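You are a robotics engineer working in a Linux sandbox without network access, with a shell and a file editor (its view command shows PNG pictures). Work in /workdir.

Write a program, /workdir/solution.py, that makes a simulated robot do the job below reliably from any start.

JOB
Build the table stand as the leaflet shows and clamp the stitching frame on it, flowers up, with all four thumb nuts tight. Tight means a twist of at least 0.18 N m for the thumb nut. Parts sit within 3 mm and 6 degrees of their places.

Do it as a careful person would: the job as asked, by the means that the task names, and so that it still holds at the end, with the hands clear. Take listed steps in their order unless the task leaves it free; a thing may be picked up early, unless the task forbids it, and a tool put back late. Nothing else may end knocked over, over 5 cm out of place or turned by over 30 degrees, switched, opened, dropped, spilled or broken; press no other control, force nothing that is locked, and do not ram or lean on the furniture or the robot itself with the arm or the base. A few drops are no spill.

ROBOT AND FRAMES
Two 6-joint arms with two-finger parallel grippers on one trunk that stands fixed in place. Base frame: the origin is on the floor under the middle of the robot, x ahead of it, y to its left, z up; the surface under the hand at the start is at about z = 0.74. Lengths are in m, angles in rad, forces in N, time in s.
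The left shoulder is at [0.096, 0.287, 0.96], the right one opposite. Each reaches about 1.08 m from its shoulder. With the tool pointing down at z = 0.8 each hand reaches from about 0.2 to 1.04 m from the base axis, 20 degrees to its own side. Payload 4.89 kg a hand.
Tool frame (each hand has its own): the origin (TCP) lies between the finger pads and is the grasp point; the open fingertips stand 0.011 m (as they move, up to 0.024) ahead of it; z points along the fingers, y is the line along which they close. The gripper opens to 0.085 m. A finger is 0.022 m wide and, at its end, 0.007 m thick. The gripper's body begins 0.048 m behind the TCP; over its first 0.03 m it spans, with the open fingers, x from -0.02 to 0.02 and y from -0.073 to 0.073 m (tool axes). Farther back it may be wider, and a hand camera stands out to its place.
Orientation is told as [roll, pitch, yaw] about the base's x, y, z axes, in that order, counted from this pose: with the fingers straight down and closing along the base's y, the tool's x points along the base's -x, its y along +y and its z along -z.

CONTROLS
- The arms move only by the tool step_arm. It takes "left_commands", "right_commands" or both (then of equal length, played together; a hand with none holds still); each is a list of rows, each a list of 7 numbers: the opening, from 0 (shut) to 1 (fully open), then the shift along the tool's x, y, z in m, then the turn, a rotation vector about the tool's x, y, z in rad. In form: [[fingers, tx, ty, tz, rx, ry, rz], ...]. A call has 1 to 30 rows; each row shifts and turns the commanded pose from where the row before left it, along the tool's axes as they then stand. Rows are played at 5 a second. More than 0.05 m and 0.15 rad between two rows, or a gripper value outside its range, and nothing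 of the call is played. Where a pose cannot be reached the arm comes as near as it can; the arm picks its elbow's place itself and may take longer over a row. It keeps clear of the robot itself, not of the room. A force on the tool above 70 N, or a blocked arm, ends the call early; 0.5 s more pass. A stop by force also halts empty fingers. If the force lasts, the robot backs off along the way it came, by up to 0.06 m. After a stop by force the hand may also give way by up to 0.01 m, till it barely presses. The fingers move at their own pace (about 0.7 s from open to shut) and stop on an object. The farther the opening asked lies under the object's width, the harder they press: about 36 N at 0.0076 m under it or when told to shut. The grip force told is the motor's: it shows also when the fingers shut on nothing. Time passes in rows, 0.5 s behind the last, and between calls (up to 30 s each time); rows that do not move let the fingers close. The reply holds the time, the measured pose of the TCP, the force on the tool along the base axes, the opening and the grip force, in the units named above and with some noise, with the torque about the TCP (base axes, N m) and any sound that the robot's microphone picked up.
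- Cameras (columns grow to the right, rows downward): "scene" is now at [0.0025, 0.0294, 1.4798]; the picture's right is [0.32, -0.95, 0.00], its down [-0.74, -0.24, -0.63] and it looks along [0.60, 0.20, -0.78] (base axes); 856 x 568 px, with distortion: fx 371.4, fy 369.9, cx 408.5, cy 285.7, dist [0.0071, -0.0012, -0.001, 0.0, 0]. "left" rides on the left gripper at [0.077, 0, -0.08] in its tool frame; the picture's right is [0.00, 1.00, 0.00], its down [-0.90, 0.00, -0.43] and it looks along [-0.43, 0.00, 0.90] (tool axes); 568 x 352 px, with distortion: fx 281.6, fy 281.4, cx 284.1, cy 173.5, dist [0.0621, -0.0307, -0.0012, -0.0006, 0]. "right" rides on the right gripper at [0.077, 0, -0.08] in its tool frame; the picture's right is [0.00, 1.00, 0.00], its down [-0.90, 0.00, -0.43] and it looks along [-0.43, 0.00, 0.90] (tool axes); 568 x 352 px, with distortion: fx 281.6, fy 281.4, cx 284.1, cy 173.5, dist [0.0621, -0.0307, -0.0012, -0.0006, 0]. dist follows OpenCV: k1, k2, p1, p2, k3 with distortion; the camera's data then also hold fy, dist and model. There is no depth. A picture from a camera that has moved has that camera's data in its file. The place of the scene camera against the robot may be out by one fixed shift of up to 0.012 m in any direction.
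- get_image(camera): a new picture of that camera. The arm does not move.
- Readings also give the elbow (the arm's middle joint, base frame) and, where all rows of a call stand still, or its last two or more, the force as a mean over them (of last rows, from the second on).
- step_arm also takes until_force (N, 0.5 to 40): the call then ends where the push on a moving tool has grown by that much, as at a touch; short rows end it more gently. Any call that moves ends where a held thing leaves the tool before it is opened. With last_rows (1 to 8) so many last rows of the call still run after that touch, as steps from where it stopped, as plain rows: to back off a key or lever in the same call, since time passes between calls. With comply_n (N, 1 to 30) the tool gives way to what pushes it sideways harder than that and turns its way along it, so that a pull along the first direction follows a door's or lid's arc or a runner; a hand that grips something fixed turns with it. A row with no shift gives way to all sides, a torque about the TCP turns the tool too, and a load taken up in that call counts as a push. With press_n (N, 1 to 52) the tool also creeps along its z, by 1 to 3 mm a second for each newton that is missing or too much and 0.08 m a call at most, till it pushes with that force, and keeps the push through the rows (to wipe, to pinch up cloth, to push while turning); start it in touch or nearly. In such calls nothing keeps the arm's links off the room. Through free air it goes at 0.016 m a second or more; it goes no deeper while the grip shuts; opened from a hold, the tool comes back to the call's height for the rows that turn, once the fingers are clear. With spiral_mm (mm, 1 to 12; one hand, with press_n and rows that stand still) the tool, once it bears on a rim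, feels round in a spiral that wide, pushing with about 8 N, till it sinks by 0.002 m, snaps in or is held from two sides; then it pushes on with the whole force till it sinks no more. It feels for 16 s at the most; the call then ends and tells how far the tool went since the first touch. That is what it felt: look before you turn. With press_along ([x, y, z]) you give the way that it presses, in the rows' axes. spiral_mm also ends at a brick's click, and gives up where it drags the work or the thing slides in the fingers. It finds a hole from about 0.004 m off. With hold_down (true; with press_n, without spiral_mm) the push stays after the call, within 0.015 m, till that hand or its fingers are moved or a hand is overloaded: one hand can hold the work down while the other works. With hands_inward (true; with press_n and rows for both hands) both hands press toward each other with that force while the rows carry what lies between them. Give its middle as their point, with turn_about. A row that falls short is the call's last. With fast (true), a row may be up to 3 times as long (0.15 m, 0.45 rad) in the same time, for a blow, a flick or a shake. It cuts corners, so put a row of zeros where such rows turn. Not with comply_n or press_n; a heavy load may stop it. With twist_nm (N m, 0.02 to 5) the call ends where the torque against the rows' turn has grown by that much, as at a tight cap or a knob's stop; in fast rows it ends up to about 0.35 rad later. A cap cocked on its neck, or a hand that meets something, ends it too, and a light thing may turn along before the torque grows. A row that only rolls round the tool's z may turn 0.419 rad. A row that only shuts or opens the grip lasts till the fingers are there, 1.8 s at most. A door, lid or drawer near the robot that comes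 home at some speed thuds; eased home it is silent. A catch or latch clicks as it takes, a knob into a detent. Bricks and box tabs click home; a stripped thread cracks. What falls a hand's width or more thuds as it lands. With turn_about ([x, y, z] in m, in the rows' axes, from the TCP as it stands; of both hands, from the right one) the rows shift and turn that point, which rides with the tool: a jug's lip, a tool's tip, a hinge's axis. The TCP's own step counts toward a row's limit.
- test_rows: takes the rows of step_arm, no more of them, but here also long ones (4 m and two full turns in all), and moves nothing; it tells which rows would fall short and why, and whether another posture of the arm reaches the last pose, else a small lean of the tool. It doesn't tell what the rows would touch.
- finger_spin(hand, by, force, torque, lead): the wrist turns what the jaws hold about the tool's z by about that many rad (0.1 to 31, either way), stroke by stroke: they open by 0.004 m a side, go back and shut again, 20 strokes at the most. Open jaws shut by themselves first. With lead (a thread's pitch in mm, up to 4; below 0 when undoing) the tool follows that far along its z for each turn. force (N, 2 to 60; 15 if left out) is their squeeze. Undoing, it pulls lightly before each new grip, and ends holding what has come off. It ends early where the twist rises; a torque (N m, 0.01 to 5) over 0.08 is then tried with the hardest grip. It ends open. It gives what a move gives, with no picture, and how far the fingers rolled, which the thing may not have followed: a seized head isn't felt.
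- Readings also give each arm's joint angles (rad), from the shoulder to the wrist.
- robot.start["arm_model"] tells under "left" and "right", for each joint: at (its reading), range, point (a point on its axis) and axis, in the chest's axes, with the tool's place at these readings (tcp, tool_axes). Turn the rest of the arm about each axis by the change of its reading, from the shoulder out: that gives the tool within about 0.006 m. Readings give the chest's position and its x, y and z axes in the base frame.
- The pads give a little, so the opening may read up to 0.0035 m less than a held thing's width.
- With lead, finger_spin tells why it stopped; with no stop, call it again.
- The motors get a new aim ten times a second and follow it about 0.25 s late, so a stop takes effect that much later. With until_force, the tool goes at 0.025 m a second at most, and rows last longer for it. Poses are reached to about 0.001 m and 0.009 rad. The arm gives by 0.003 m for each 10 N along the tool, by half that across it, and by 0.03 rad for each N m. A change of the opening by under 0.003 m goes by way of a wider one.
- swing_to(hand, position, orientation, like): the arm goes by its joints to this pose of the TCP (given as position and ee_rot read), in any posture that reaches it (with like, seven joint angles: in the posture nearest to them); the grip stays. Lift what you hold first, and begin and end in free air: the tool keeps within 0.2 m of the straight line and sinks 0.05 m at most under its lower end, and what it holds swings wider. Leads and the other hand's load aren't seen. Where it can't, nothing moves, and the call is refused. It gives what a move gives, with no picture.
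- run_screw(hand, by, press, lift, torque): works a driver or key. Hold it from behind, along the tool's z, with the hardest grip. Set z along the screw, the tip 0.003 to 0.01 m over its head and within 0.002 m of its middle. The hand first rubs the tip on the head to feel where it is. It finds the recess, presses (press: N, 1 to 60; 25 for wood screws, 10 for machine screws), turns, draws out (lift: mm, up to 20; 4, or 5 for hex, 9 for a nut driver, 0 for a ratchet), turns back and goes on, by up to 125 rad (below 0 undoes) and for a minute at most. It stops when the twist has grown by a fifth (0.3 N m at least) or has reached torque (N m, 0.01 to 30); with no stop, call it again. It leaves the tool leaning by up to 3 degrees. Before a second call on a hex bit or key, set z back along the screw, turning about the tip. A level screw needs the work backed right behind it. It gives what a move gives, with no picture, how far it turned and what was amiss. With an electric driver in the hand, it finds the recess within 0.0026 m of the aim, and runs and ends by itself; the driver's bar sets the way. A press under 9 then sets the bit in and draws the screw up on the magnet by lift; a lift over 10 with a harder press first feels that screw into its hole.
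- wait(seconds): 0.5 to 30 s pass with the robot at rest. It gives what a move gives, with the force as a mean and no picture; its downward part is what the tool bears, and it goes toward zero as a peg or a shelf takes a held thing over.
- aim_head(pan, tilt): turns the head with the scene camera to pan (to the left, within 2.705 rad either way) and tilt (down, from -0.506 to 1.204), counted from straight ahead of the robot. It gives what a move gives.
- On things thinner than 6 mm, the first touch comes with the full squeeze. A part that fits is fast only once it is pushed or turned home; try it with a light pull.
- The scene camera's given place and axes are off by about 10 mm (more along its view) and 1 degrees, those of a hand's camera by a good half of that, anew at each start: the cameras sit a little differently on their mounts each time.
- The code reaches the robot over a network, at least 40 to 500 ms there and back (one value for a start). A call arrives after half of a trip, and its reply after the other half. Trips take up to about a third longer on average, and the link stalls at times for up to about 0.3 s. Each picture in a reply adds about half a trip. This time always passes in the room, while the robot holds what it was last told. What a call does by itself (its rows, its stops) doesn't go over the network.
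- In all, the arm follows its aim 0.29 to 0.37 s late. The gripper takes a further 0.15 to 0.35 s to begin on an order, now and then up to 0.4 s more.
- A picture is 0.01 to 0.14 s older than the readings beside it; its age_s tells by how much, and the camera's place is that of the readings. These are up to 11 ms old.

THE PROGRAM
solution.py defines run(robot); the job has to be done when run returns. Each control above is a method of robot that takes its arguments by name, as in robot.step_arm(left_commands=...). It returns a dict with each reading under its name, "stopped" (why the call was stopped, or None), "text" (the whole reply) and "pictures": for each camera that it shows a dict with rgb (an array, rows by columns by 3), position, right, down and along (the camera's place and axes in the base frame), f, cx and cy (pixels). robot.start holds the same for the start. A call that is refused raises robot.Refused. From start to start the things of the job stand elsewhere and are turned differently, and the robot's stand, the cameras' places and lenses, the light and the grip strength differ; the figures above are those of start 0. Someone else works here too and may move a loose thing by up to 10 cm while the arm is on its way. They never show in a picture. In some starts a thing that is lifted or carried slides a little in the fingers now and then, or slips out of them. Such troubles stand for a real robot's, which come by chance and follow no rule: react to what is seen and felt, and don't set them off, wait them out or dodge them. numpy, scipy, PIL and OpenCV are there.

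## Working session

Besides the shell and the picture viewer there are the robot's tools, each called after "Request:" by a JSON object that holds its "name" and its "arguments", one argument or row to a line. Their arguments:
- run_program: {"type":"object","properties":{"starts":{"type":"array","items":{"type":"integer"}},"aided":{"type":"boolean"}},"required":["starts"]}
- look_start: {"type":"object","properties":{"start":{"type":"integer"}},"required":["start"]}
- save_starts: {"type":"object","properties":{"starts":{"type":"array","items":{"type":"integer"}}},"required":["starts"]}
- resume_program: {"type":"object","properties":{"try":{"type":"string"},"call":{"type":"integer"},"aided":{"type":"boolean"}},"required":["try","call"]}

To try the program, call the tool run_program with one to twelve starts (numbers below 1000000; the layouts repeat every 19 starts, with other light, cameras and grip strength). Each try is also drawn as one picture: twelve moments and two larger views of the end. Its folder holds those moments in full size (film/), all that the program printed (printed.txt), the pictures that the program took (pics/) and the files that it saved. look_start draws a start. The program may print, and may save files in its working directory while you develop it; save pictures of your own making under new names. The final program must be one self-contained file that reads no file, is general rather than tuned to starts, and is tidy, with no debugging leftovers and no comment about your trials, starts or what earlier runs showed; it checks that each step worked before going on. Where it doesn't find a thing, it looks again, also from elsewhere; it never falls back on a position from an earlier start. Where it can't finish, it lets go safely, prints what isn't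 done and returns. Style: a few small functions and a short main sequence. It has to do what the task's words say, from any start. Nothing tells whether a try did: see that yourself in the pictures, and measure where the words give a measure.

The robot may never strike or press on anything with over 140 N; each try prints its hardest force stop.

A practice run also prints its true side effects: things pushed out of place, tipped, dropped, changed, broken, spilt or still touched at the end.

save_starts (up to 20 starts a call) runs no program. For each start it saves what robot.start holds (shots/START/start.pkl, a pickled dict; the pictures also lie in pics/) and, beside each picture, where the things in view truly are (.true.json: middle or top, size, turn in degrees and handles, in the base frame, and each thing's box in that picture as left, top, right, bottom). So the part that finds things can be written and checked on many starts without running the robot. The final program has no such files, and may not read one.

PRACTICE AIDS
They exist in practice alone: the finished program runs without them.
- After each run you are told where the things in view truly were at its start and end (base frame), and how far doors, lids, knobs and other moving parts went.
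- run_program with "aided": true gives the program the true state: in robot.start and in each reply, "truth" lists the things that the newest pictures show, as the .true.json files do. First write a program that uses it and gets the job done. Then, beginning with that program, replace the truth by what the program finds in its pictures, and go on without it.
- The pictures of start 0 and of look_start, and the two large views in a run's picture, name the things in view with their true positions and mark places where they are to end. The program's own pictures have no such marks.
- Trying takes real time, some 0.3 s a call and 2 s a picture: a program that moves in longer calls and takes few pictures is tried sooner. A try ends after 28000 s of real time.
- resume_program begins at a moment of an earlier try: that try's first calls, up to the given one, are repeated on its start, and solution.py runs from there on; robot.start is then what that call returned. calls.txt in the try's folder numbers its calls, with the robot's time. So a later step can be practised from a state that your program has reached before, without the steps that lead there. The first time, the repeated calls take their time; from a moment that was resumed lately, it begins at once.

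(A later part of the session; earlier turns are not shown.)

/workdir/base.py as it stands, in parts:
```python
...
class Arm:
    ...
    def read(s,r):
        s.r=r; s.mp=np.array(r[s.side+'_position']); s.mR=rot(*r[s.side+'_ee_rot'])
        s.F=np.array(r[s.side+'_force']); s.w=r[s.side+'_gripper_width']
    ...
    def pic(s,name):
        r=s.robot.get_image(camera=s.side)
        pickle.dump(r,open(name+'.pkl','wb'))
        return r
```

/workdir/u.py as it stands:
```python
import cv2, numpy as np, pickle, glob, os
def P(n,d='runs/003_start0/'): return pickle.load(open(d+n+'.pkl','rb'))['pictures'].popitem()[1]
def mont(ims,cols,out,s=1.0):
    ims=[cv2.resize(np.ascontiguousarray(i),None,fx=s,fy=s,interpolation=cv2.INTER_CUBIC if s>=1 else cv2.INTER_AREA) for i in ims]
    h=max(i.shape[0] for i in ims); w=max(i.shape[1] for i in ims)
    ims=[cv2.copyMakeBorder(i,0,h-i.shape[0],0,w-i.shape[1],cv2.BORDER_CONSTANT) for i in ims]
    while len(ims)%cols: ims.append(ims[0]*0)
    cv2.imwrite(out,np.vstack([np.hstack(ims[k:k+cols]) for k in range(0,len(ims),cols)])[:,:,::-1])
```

View /workdir/v/a.png

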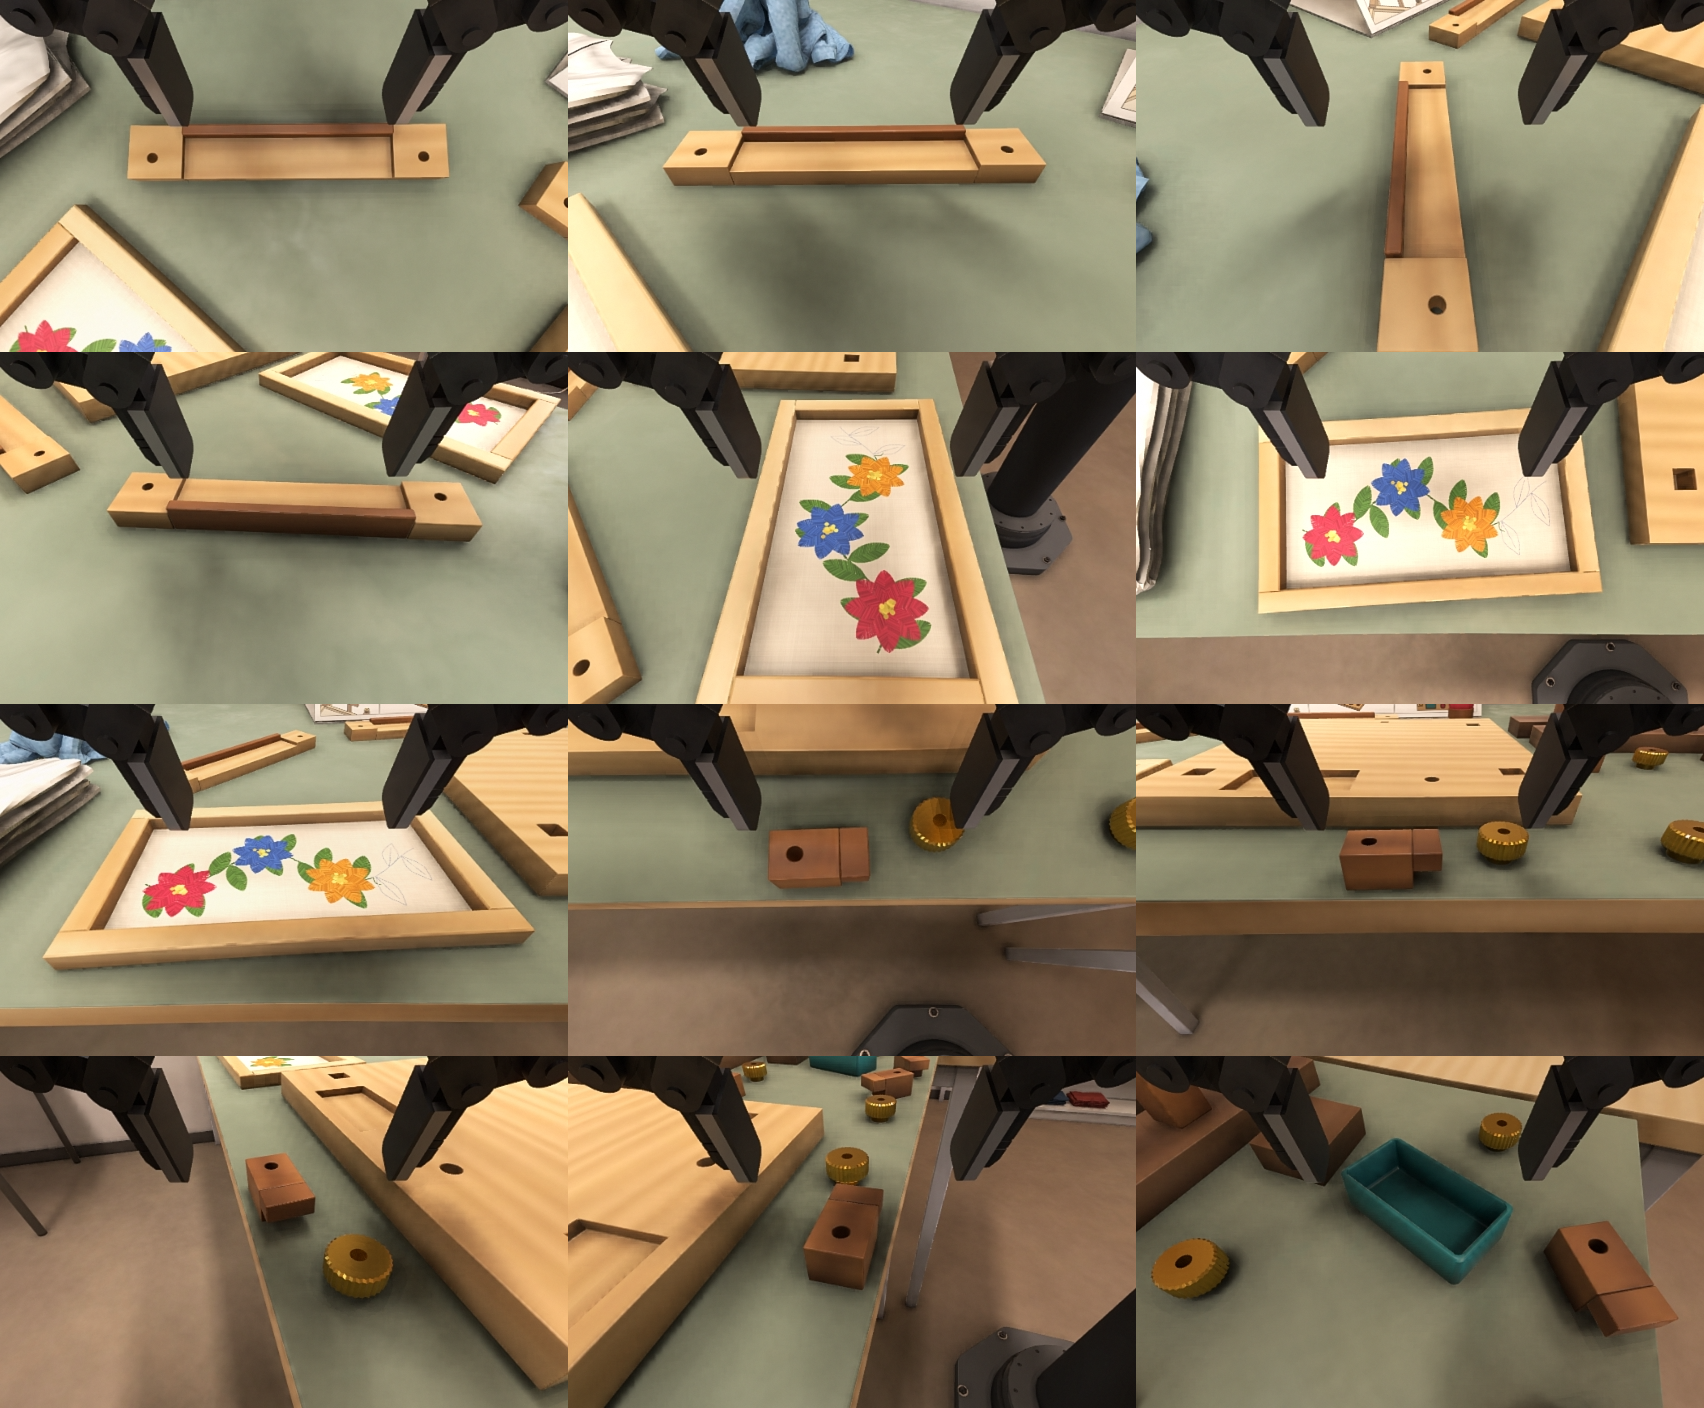

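View /workdir/v/b.png

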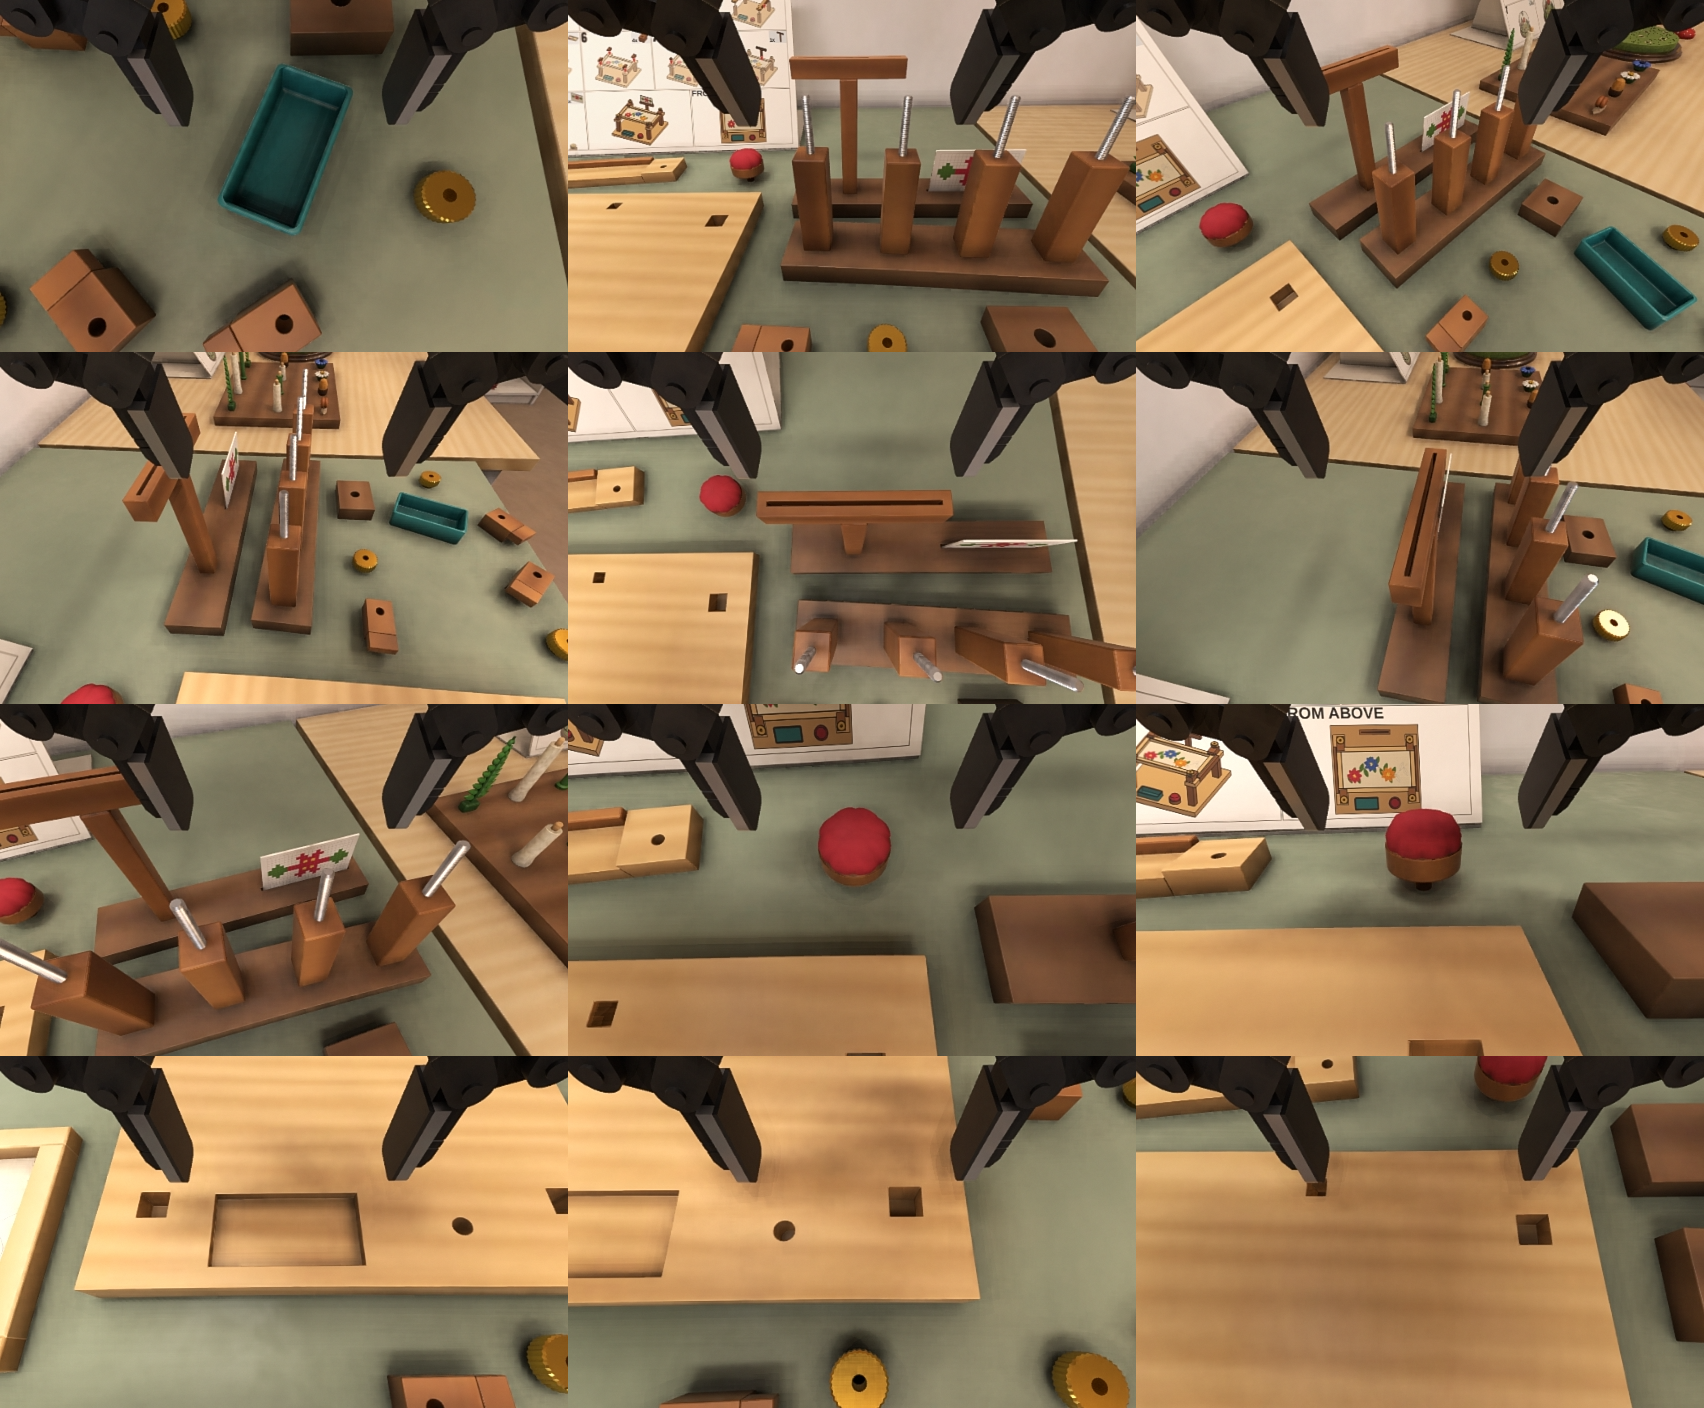

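View /workdir/v/c.png

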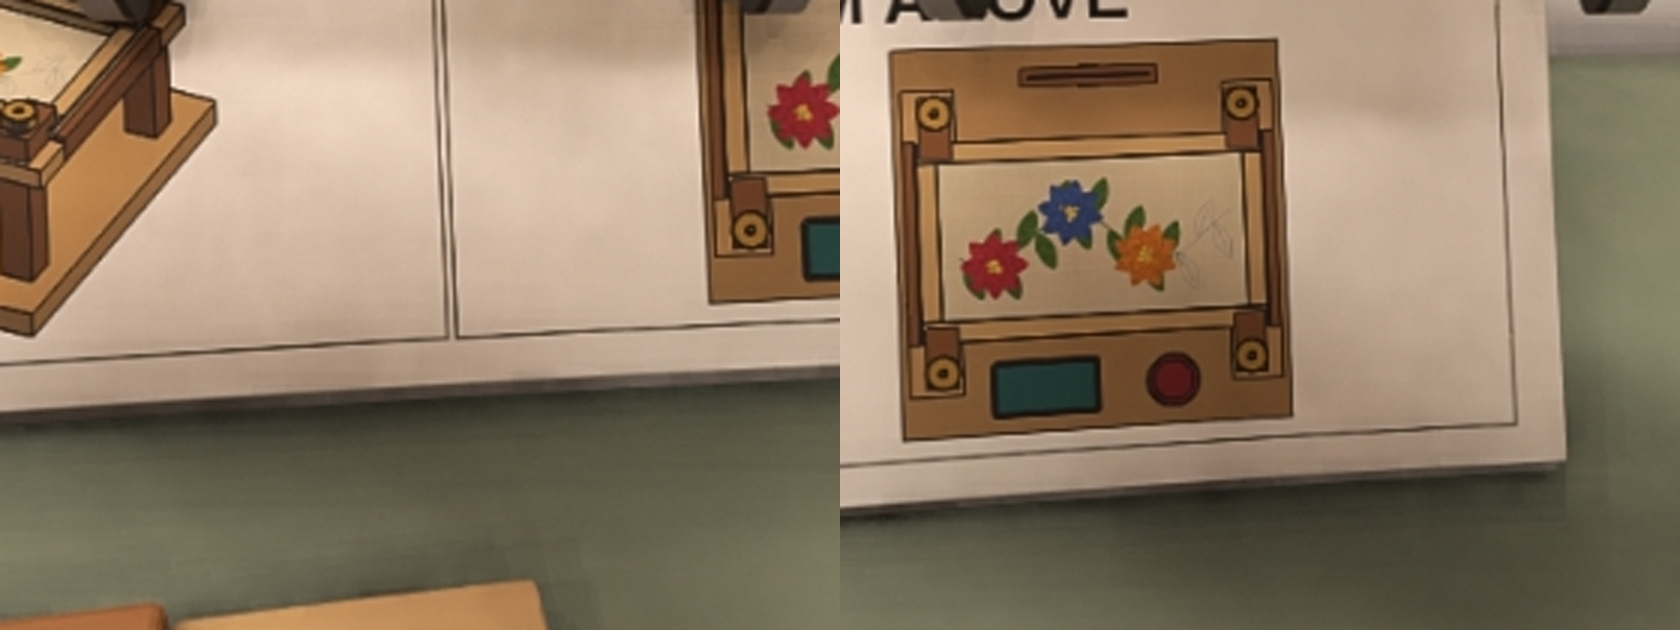

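```bash
cd /workdir; cat > vis0.py <<'EOF'
import numpy as np, cv2
from scipy.spatial import ConvexHull
from scipy.spatial.transform import Rotation as Rot
from scipy.optimize import least_squares
from u import *
def pose(p=(0,0,0),rv=(0,0,0)):
    T=np.eye(4); T[:3,:3]=Rot.from_rotvec(rv).as_matrix(); T[:3,3]=p; return T
def app(T,X): return X@T[:3,:3].T+T[:3,3]
inv=np.linalg.inv
class View:
    def __init__(s,pic):
        s.rgb=pic['rgb']; s.img=cv2.GaussianBlur(pic['rgb'].astype(np.float32),(0,0),0.6)
        R=np.array([pic['right'],pic['down'],pic['along']]).T
        s.G=np.eye(4); s.G[:3,:3]=Rot.from_matrix(R).as_matrix(); s.G[:3,3]=pic['position']
        s.K=np.array([pic['f'],pic['fy'],pic['cx'],pic['cy']]); s.dist=np.array(pic['dist'],float); s.C=np.eye(4)
    @property
    def T(s): return s.G@s.C
    def proj(s,X,T=None,K=None):
        K=s.K if K is None else K
        Y=app(inv(s.T if T is None else T),X); z=np.maximum(Y[...,2],1e-3)
        x=np.clip(Y[...,0]/z,-1.5,1.5);y=np.clip(Y[...,1]/z,-1.2,1.2); r=x*x+y*y; k1,k2,p1,p2,k3=s.dist
        a=1+r*(k1+r*(k2+r*k3))
        return np.stack([K[0]*(x*a+2*p1*x*y+p2*(r+2*x*x))+K[2],K[1]*(y*a+p1*(r+2*y*y)+2*p2*x*y)+K[3]],-1)
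    def ray(s,uv):
        K=np.array([[s.K[0],0,s.K[2]],[0,s.K[1],s.K[3]],[0,0,1]])
        n=cv2.undistortPoints(np.array(uv,float).reshape(-1,1,2),K,s.dist).reshape(-1,2)
        return np.c_[n,np.ones(len(n))]@s.T[:3,:3].T
    def hit(s,uv,z):
        d=s.ray(uv); o=s.T[:3,3]; return o+d*((z-o[2])/d[:,2])[:,None]
    def plane(s,T,x0,x1,y0,y1,res):
        xs=np.arange(x0,x1,res)+res/2; ys=np.arange(y1,y0,-res)-res/2
        X=np.stack([*np.meshgrid(xs,ys),np.zeros((len(ys),len(xs)))],-1)
        uv=s.proj(app(T,X)).astype(np.float32)
        return cv2.remap(s.rgb,uv[...,0],uv[...,1],cv2.INTER_CUBIC)
def grid(im,x0,y1,res,step=0.01):
    im=im.copy()
    h,w=im.shape[:2]
    for k in range(-50,50):
        u=int(round((k*step-x0)/res)); v=int(round((y1-k*step)/res))
        if 0<=u<w: cv2.line(im,(u,0),(u,6),(255,255,255)); cv2.putText(im,str(round(k*step*1000)),(u-8,17),0,0.33,(255,255,255))
        if 0<=v<h: cv2.line(im,(0,v),(6,v),(255,255,255)); cv2.putText(im,str(round(k*step*1000)),(8,v+4),0,0.33,(255,255,255))
        for j in range(-50,50):
            vv=int(round((y1-j*step)/res))
            if 0<=u<w and 0<=vv<h: im[vv,u]=(0,0,255)
    return im
EOF
python3 -c "
from vis0 import *
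B=pose([0.631,0.26,0.762],[0,0,-np.pi/2])
ims=[grid(View(P('board%d'%i)).plane(B,-.17,.17,-.17,.17,0.0005),-.17,.17,0.0005,0.02) for i in (0,3)]
mont(ims,2,'v/a.png')
"
```

```text
(no output)
```

View /workdir/v/a.png

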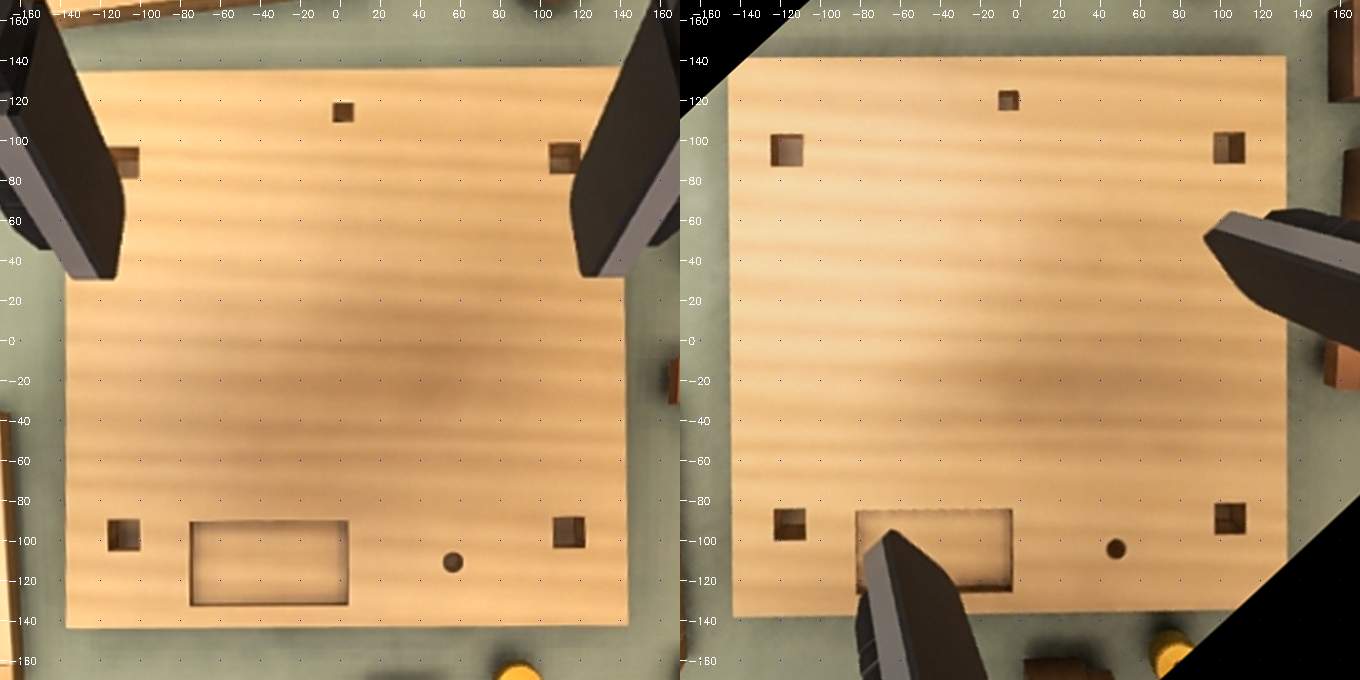

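```bash
cd /workdir; cat > fit0.py <<'EOF'
from vis0 import *
from scipy.ndimage import map_coordinates
UP=np.array([0,0,1.])
def rect(w,h): return np.array([[-w,-h],[w,-h],[w,h],[-w,h]])/2
def disc(d,n=24):
    a=np.arange(n)*2*np.pi/n; return np.c_[np.cos(a),np.sin(a)]*d/2
def loft(o,rings,at=(0,0)):
    return np.array([np.c_[o*s+at,np.full(len(o),z)] for s,z in rings])/1000
def prism(o,z0,z1,at=(0,0)): return loft(o,[(1,z0),(1,z1)],at)
def mark(o,z,at=(0,0)): return loft(o,[(1,z)],at)
class Model:
    def __init__(s,solids,marks=(),step=0.002):
        s.planes=[];E=[]
        for k,V in enumerate(solids):
            W=np.roll(V,-1,1); N=np.cross((W-V)[:-1],V[1:]-V[:-1]); N/=np.linalg.norm(N,axis=2,keepdims=True)
            cap=np.tile(UP,(1,V.shape[1],1)); A=np.concatenate([-cap,N,cap])
            s.planes.append(np.r_[np.c_[N.reshape(-1,3),(N*V[:-1]).sum(2).ravel()],[[0,0,-1,-V[0,0,2]],[0,0,1,V[-1,0,2]]]])
            for q in ((V,W,A[:-1],A[1:]),(V[:-1],V[1:],np.roll(N,1,1),N)):
                e=np.concatenate(q,2).reshape(-1,12); E.append(np.c_[e,np.full(len(e),k)])
        for V in marks:
            V=V[0];E.append(np.c_[V,np.roll(V,-1,0),np.tile([0,0,1,0,0,1,-1],(len(V),1))])
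        E=np.concatenate(E); L=np.linalg.norm(E[:,3:6]-E[:,:3],axis=1)
        st=np.where(E[:,12]<0,min(step,0.002),step)
        n=np.maximum(1,np.round(L/st+0.137)).astype(int); t=np.concatenate([(np.arange(k)+.5)/k for k in n])
        s.eid=np.repeat(np.arange(len(E)),n)
        E=np.repeat(E,n,0); D=E[:,3:6]-E[:,:3]
        s.P=E[:,:3]+D*t[:,None]; s.D=D/np.linalg.norm(D,axis=1,keepdims=True); s.A=E[:,6:9]; s.B=E[:,9:12]; s.own=E[:,12]
        s.sharp=((s.A*s.B).sum(1)<0.6)|(s.own<0)
        s.free=np.ones(len(s.P),bool)
        for k,pl in enumerate(s.planes):
            s.free&=(s.own==k)|(s.own<0)|((s.P@pl[:,:3].T-pl[:,3]).max(1)>4e-4)
    def hides(s,eye,X):
        h=np.zeros(len(X),bool)
        for pl in s.planes:
            a=pl[:,:3]@eye-pl[:,3]+1e-4; b=(X-eye)@pl[:,:3].T
            with np.errstate(all='ignore'): t=-a/b
            h|=np.where(b<0,t,0).max(1)<np.minimum(np.where(b>=0,t,1).min(1),1)
        return h
    def seen(s,eye):
        v=eye-s.P; v/=np.linalg.norm(v,axis=1,keepdims=True); a=(v*s.A).sum(1)>0; b=(v*s.B).sum(1)>0
        i=np.flatnonzero(np.where(s.sharp,a|b,a^b)&s.free)
        return i[~s.hides(eye,s.P[i])]
def fingermask(v):
    m=(v.img.max(2)<42).astype(np.uint8)
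    m=cv2.morphologyEx(m,cv2.MORPH_OPEN,np.ones((5,5)))
    n,l=cv2.connectedComponents(m); keep=np.isin(l,[k for k in np.unique(l[-3:]) if k]).astype(np.uint8)
    return cv2.dilate(keep,np.ones((31,31)))>0
def match(v,M,T,reach):
    i=M.seen(app(inv(T),v.T[:3,3])); X=app(T,M.P[i]); uv=v.proj(X); t=v.proj(X+M.D[i]@T[:3,:3].T*1e-4)-uv
    n=t[:,::-1]*[1,-1]/(np.linalg.norm(t,axis=1,keepdims=True)+1e-9)
    h,w=v.rgb.shape[:2]; ok=(uv>reach+2).all(1)&(uv<np.array([w,h])-reach-3).all(1)
    i,uv,n=i[ok],uv[ok],n[ok]
    if not hasattr(v,'mask'): v.mask=fingermask(v)
    ok=~v.mask[uv[:,1].astype(int),uv[:,0].astype(int)]; i,uv,n=i[ok],uv[ok],n[ok]
    if not len(i): return i,uv,n,np.zeros(0)
    s=np.arange(-reach-1,reach+1.01,0.5); Q=uv[:,None]+s[None,:,None]*n[:,None]
    pr=np.stack([map_coordinates(v.img[...,c],[Q[...,1],Q[...,0]],order=1) for c in range(3)],-1)
    g=np.linalg.norm(pr[:,2:]-pr[:,:-2],axis=2); s=s[1:-1]
    pk=(g[:,1:-1]>=g[:,2:])&(g[:,1:-1]>g[:,:-2])
    k=np.argmax(pk*np.sqrt(g[:,1:-1])*np.exp(-.5*(s[1:-1]/(reach*.7))**2),1)+1; r=np.arange(len(k))
    a,b,c=g[r,k-1],g[r,k],g[r,k+1]; d=s[k]+0.25*(a-c)/np.minimum(a-2*b+c,-1e-6)
    ok=pk[r,k-1]&(b>5)
    return i[ok],(uv+n*d[:,None])[ok],n[ok],np.minimum(b[ok]/15,1)
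def bundle(views,make,shape,T,C,free_pose=(0,1,5),free_cam=True,free_shape=(),reaches=(10,8,6,4,3,2,2,2),dK=None,free_K=False):
    shape=dict(shape); dK=np.zeros(4) if dK is None else dK
    for reach in reaches:
        M=make(**shape)
        for v in views:
            v.C=C
            if not hasattr(v,'K0'): v.K0=v.K.copy()
            v.K=v.K0+dK
        ms=[match(v,M,T,reach) for v in views]
        fs=list(free_shape) if reach<=4 else []
        def unpack(x):
            d=np.zeros(6); d[list(free_pose)]=x[:len(free_pose)]; k=len(free_pose)
            T2=T@pose(d[:3],d[3:]); C2=C@pose(x[k:k+3],x[k+3:k+6]) if free_cam else C
            sh=dict(shape)
            for j,nm in enumerate(fs): sh[nm]+=x[k+10+j]*1000
            return T2,C2,sh,dK+x[k+6:k+10]*1000*(free_K and reach<=4)
        def res(x):
            T2,C2,sh,K2=unpack(x); M2=make(**sh) if sh!=shape else M
            return np.concatenate([((v.proj(app(T2,M2.P[i]),v.G@C2,v.K0+K2)-uv)*n).sum(1) for v,(i,uv,n,w) in zip(views,ms)])
        w=np.concatenate([m[3] for m in ms]); x=np.zeros(len(free_pose)+10+len(fs)); r0=res(x)
        J=np.array([(res(e*1e-7)-r0)/1e-7 for e in np.eye(len(x))]).T
        for _ in range(8):
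            r=r0+J@x; W=w/(1+(r/(reach*0.2))**2)
            x=-np.linalg.solve(J.T@(W[:,None]*J)+np.eye(len(x))*1e4,J.T@(W*r0))
        T,C,shape,dK=unpack(x)
    for v in views: v.C=C; v.K=v.K0+dK
    k=np.cumsum([0]+[len(m[0]) for m in ms])
    print('n',np.diff(k),'med',[round(float(np.median(abs(r[a:b]))),2) for a,b in zip(k,k[1:]) if b>a])
    return T,C,shape,dK
def show(v,M,T,s=3,pad=15):
    i=M.seen(app(inv(T),v.T[:3,3])); uv=v.proj(app(T,M.P[i]))
    h,w=v.rgb.shape[:2]
    a=np.clip(uv.min(0)-pad,0,[w-9,h-9]).astype(int); b=np.clip(uv.max(0)+pad,9,[w,h]).astype(int)
    s=min(s,420/max(b-a))
    im=cv2.resize(v.rgb[a[1]:b[1],a[0]:b[0]],None,fx=s,fy=s,interpolation=cv2.INTER_CUBIC)
    for p in (uv-a+.5)*s-.5: cv2.circle(im,(int(round(p[0])),int(round(p[1]))),1,(0,255,255),-1)
    return im[::-1,::-1]
def pp(T): return np.round(T[:3,3]*1000,2),np.round(np.degrees(Rot.from_matrix(T[:3,:3]).as_rotvec()),2)
EOF
cat > m1.py <<'EOF'
from fit0 import *
def board(W,H,sx,sy,sw,py,pw,rx,ry,rw,rh,hx,hy,hd,oy):
    return Model([prism(rect(W,H),-22,0,(0,oy))],[mark(rect(sw,sw),0,(a*sx,b*sy)) for a in(-1,1) for b in (-1,1)]+[mark(rect(pw,pw),0,(0,py)),mark(rect(rw,rh),0,(rx,ry)),mark(disc(hd,12),0,(hx,hy))],0.006)
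sh=dict(W=290,H=290,sx=115,sy=97,sw=16.5,py=122,pw=10.5,rx=-40,ry=-111,rw=82,rh=44,hx=56,hy=-111,hd=10.5,oy=0)
vs=[View(P(n)) for n in ['board%d'%i for i in range(7)]+['recess0','recess1','recess2','sock','sock2']]
T=pose([0.631,0.26,0.762],[0,0,-np.pi/2])
T,C,sh,dK=bundle(vs[:7],board,sh,T,pose([0,0,-0.008]),reaches=(12,12,10,8,6,5))
T,C,sh,dK=bundle(vs,board,sh,T,C,free_pose=(0,1,2,5),free_shape=list(sh))
print(pp(T),pp(C),{k:round(float(v),2) for k,v in sh.items()})
pickle.dump(C,open('C0.pkl','wb'))
T,C,sh,dK=bundle(vs,board,sh,T,C,free_pose=(0,1,2,5),free_shape=list(sh),free_K=True,reaches=(2,2,2,2))
print(pp(T),pp(C),{k:round(float(v),2) for k,v in sh.items()},dK)
for v in vs: print(pp(bundle([v],board,sh,T,C,free_cam=False,reaches=(2,2),dK=dK)[0]))
EOF
python3 m1.py
```

```text
n [453 493 468 425 410 483 425] med [0.36, 0.34, 0.39, 0.31, 0.35, 0.36, 0.2]
n [453 476 474 437 418 484 433 225 291 218 208  83] med [0.13, 0.15, 0.17, 0.19, 0.11, 0.17, 0.1, 0.16, 0.3, 0.32, 0.28, 0.36]
(array([631.94, 260.31, 761.04]), array([  0.  ,   0.  , -89.94])) (array([  1.69,  -1.51, -10.06]), array([-0.77,  0.27,  0.35])) {'W': 289.71, 'H': 289.65, 'sx': 114.92, 'sy': 97.0, 'sw': 16.56, 'py': 122.2, 'pw': 10.42, 'rx': -39.96, 'ry': -112.06, 'rw': 82.0, 'rh': 44.04, 'hx': 54.99, 'hy': -112.06, 'hd': 10.77, 'oy': -0.03}
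n [454 474 474 437 420 486 433 225 291 218 207  82] med [0.15, 0.15, 0.19, 0.19, 0.11, 0.16, 0.1, 0.19, 0.26, 0.3, 0.23, 0.48]
(array([631.94, 260.31, 761.08]), array([  0.  ,   0.  , -89.94])) (array([ 1.63, -1.52, -9.67]), array([-0.7 ,  0.23,  0.36])) {'W': 289.77, 'H': 289.69, 'sx': 114.93, 'sy': 97.03, 'sw': 16.55, 'py': 122.23, 'pw': 10.44, 'rx': -39.95, 'ry': -112.07, 'rw': 81.98, 'rh': 44.02, 'hx': 54.99, 'hy': -112.06, 'hd': 10.8, 'oy': -0.01} [-0.4527781  -0.55061409 -0.30558322 -0.44074095]
n [452] med [0.14]
(array([631.96, 260.51, 761.08]), array([  0.  ,   0.  , -89.95]))
n [473] med [0.16]
(array([632.  , 260.22, 761.08]), array([  0.  ,   0.  , -89.95]))
n [474] med [0.13]
(array([631.77, 260.36, 761.08]), array([  0.  ,   0.  , -89.96]))
n [436] med [0.1]
(array([632.17, 260.2 , 761.08]), array([  0.  ,   0.  , -89.93]))
n [419] med [0.09]
(array([632.  , 260.28, 761.08]), array([  0.  ,   0.  , -89.94]))
n [486] med [0.13]
(array([632.09, 260.22, 761.08]), array([  0.  ,   0.  , -89.99]))
n [433] med [0.08]
(array([631.9 , 260.28, 761.08]), array([  0.  ,   0.  , -89.99]))
n [225] med [0.16]
(array([631.95, 260.22, 761.08]), array([ -0.,  -0., -90.]))
n [291] med [0.2]
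(array([631.93, 260.47, 761.08]), array([  0.  ,   0.  , -89.88]))
n [218] med [0.14]
(array([631.86, 260.05, 761.08]), array([  0.  ,   0.  , -89.92]))
n [207] med [0.17]
(array([631.94, 260.43, 761.08]), array([  0.  ,   0.  , -89.95]))
n [84] med [0.2]
(array([631.78, 260.58, 761.08]), array([  0.  ,   0.  , -89.88]))
```

```bash
cd /workdir; cat > m2.py <<'EOF'
from fit0 import *
C=pickle.load(open('C0.pkl','rb')); Z=0.7391
out=[]
def go(make,sh,names,xy,yaw,fixed=(),fp=(0,1,5),z=Z,n=2,rv=None):
    vs=[View(P(n)) for n in names.split()]
    T=pose([xy[0]+.0008,xy[1]+.0003,z],[0,0,np.radians(yaw)])
    if rv is not None: T=T@pose(rv=rv)
    T,_,sh,_=bundle(vs,make,sh,T,C,free_pose=fp,free_cam=False,free_shape=[k for k in sh if k not in fixed],reaches=(5,4,4,4,4,3,3,3,2,2,2))
    print(make.__name__,pp(T),{k:round(float(v),2) for k,v in sh.items()})
    for v in vs[-n:]: out.append(show(v,make(**sh),T))
def bar(W,L,e,he,hm,fw,hf,hx,hy,hd,fl):
    return Model([prism(rect(W,e),0,he,(0,s*(L-e)/2)) for s in(-1,1)]+[prism(rect(W-fw,L-2*e),0,hm,(-fw/2,0)),prism(rect(fw,fl),0,hf,((W-fw)/2,0))],[mark(disc(hd,12),he,(hx,s*hy)) for s in(-1,1)],0.004)
go(bar,dict(W=39,L=228,e=38,he=16,hm=12,fw=6,hf=20,hx=-2.5,hy=97,hd=7,fl=151),'bar0 bar1 bar2 bar3',(.717,.621),44)
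def frame(W,L,h,r,c):
    return Model([prism(rect(W,r),0,h,(0,s*(L-r)/2)) for s in(-1,1)]+[prism(rect(r,L-2*r),0,h,(s*(W-r)/2,0)) for s in(-1,1)]+[prism(rect(W-2*r,L-2*r),0,c)],[mark(rect(W-2*r-1,L-2*r-1),c)],0.006)
go(frame,dict(W=260,L=150,h=14,r=15,c=2),'frame0 frame1 frame2',(.518,.57),-87,n=1)
def clamp(W,L,b,h,tw,t0,t1,hy,hd):
    return Model([prism(rect(W,b),0,h,(0,(L-b)/2)),prism(rect(tw,L-b),t0,t1,(0,-b/2))],[mark(disc(hd,12),h,(0,hy))])
go(clamp,dict(W=24,L=46,b=32,h=20,tw=23,t0=9,t1=19.5,hy=11,hd=7),'clamp0 clamp3 clamp1 clamp2',(.435,.227),1)
def nut(d,h,z0,hd):
    return Model([prism(disc(d),z0,h)],[mark(disc(hd,12),h)])
v=View(P('sock'));v.C=C;q=v.hit([[567-291,351-326]],Z+.016)[0];print(q)
go(nut,dict(d=24,h=16,z0=5,hd=6),'sock clamp0 clamp3 clamp1 clamp2',q[:2]-[.0008,.0003],0,fp=(0,1))
def dish(W,L,h,t):
    return Model([prism(rect(W,L),0,h)],[mark(rect(W-2*t,L-2*t),h)])
go(dish,dict(W=80,L=42,h=24,t=3),'dish0 dish1 dish2',(.53,-.08),158,n=1)
def leg(w,z0,z1,d,z2):
    return Model([prism(rect(w,w),z0,z1),prism(disc(d,12),z1,z2)])
go(leg,dict(w=24,z0=20,z1=105,d=6,z2=153),'legs3 post1 legs0 legs1 legs2',(.696,-.024),-93)
def post(w,z0,z1,W,L,z2,sl,sw):
    return Model([prism(rect(w,w),z0,z1),prism(rect(W,L),z1,z2)],[mark(rect(sl,sw),z2)])
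go(post,dict(w=14,z0=20,z1=148,W=102,L=16,z2=162,sl=92,sw=3),'legs1 legs2 post1 legs0 post0',(.781,.015),-90)
def pin(d,z0,z1,pd,dd,zd,h):
    return Model([prism(disc(d),z0,z1),prism(disc(pd,12),0,z0),loft(disc(dd),[(np.cos(a),zd+(h-zd)*np.sin(a)) for a in np.linspace(-.1,1.4,7)])])
go(pin,dict(d=40,z0=13,z1=25,pd=10,dd=39,zd=27,h=44),'leaf4 legs1 legs0 pin0 pin1'.replace('leaf4 ',''),(.834,.148),0,fp=(0,1))
mont(out,4,'v/a.png')
EOF
python3 m2.py
```

```text
n [281 285 214 292] med [0.35, 0.12, 0.37, 0.29]
bar (array([717.34, 621.78, 739.1 ]), array([ 0.  ,  0.  , 44.07])) {'W': 38.4, 'L': 227.52, 'e': 37.8, 'he': 15.8, 'hm': 11.87, 'fw': 7.53, 'hf': 19.4, 'hx': -4.35, 'hy': 96.94, 'hd': 7.59, 'fl': 150.78}
n [511 518 468] med [0.11, 0.39, 0.36]
frame (array([518.31, 570.52, 739.1 ]), array([  0.  ,   0.  , -86.86])) {'W': 259.37, 'L': 149.89, 'h': 13.57, 'r': 15.54, 'c': 3.1}
n [122 135 125 143] med [0.26, 0.37, 0.27, 0.29]
clamp (array([435.68, 227.34, 739.1 ]), array([0.  , 0.  , 1.74])) {'W': 23.57, 'L': 45.43, 'b': 31.89, 'h': 20.3, 'tw': 23.75, 't0': 10.78, 't1': 20.23, 'hy': 10.99, 'hd': 7.7}
[0.45295496 0.16956618 0.7551    ]
n [65 62 94 81 92] med [0.42, 0.16, 0.42, 0.4, 0.45]
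nut (array([452.84, 169.68, 739.1 ]), array([0., 0., 0.])) {'d': 25.71, 'h': 15.45, 'z0': 6.39, 'hd': 6.48}
n [261 261 274] med [0.3, 0.62, 0.59]
dish (array([530.68, -79.56, 739.1 ]), array([  0.  ,   0.  , 157.82])) {'W': 76.93, 'L': 39.85, 'h': 24.31, 't': 1.65}
n [245 245 243 249 254] med [0.35, 0.3, 0.26, 0.36, 0.6]
leg (array([697.25, -23.98, 739.1 ]), array([ -0. ,  -0. , -93.8])) {'w': 23.36, 'z0': 20.99, 'z1': 109.6, 'd': 5.69, 'z2': 152.85}
n [329 321 436 409 403] med [0.19, 0.4, 0.29, 0.36, 0.23]
post (array([781.81,  15.48, 739.1 ]), array([ -0.,  -0., -90.])) {'w': 15.27, 'z0': 20.43, 'z1': 145.6, 'W': 101.45, 'L': 13.93, 'z2': 162.09, 'sl': 91.89, 'sw': 2.74}
n [132 141 123 133] med [0.26, 0.28, 0.46, 0.35]
pin (array([835.53, 148.66, 739.1 ]), array([0., 0., 0.])) {'d': 40.06, 'z0': 15.97, 'z1': 28.3, 'pd': 8.36, 'dd': 39.16, 'zd': 30.48, 'h': 45.31}
```

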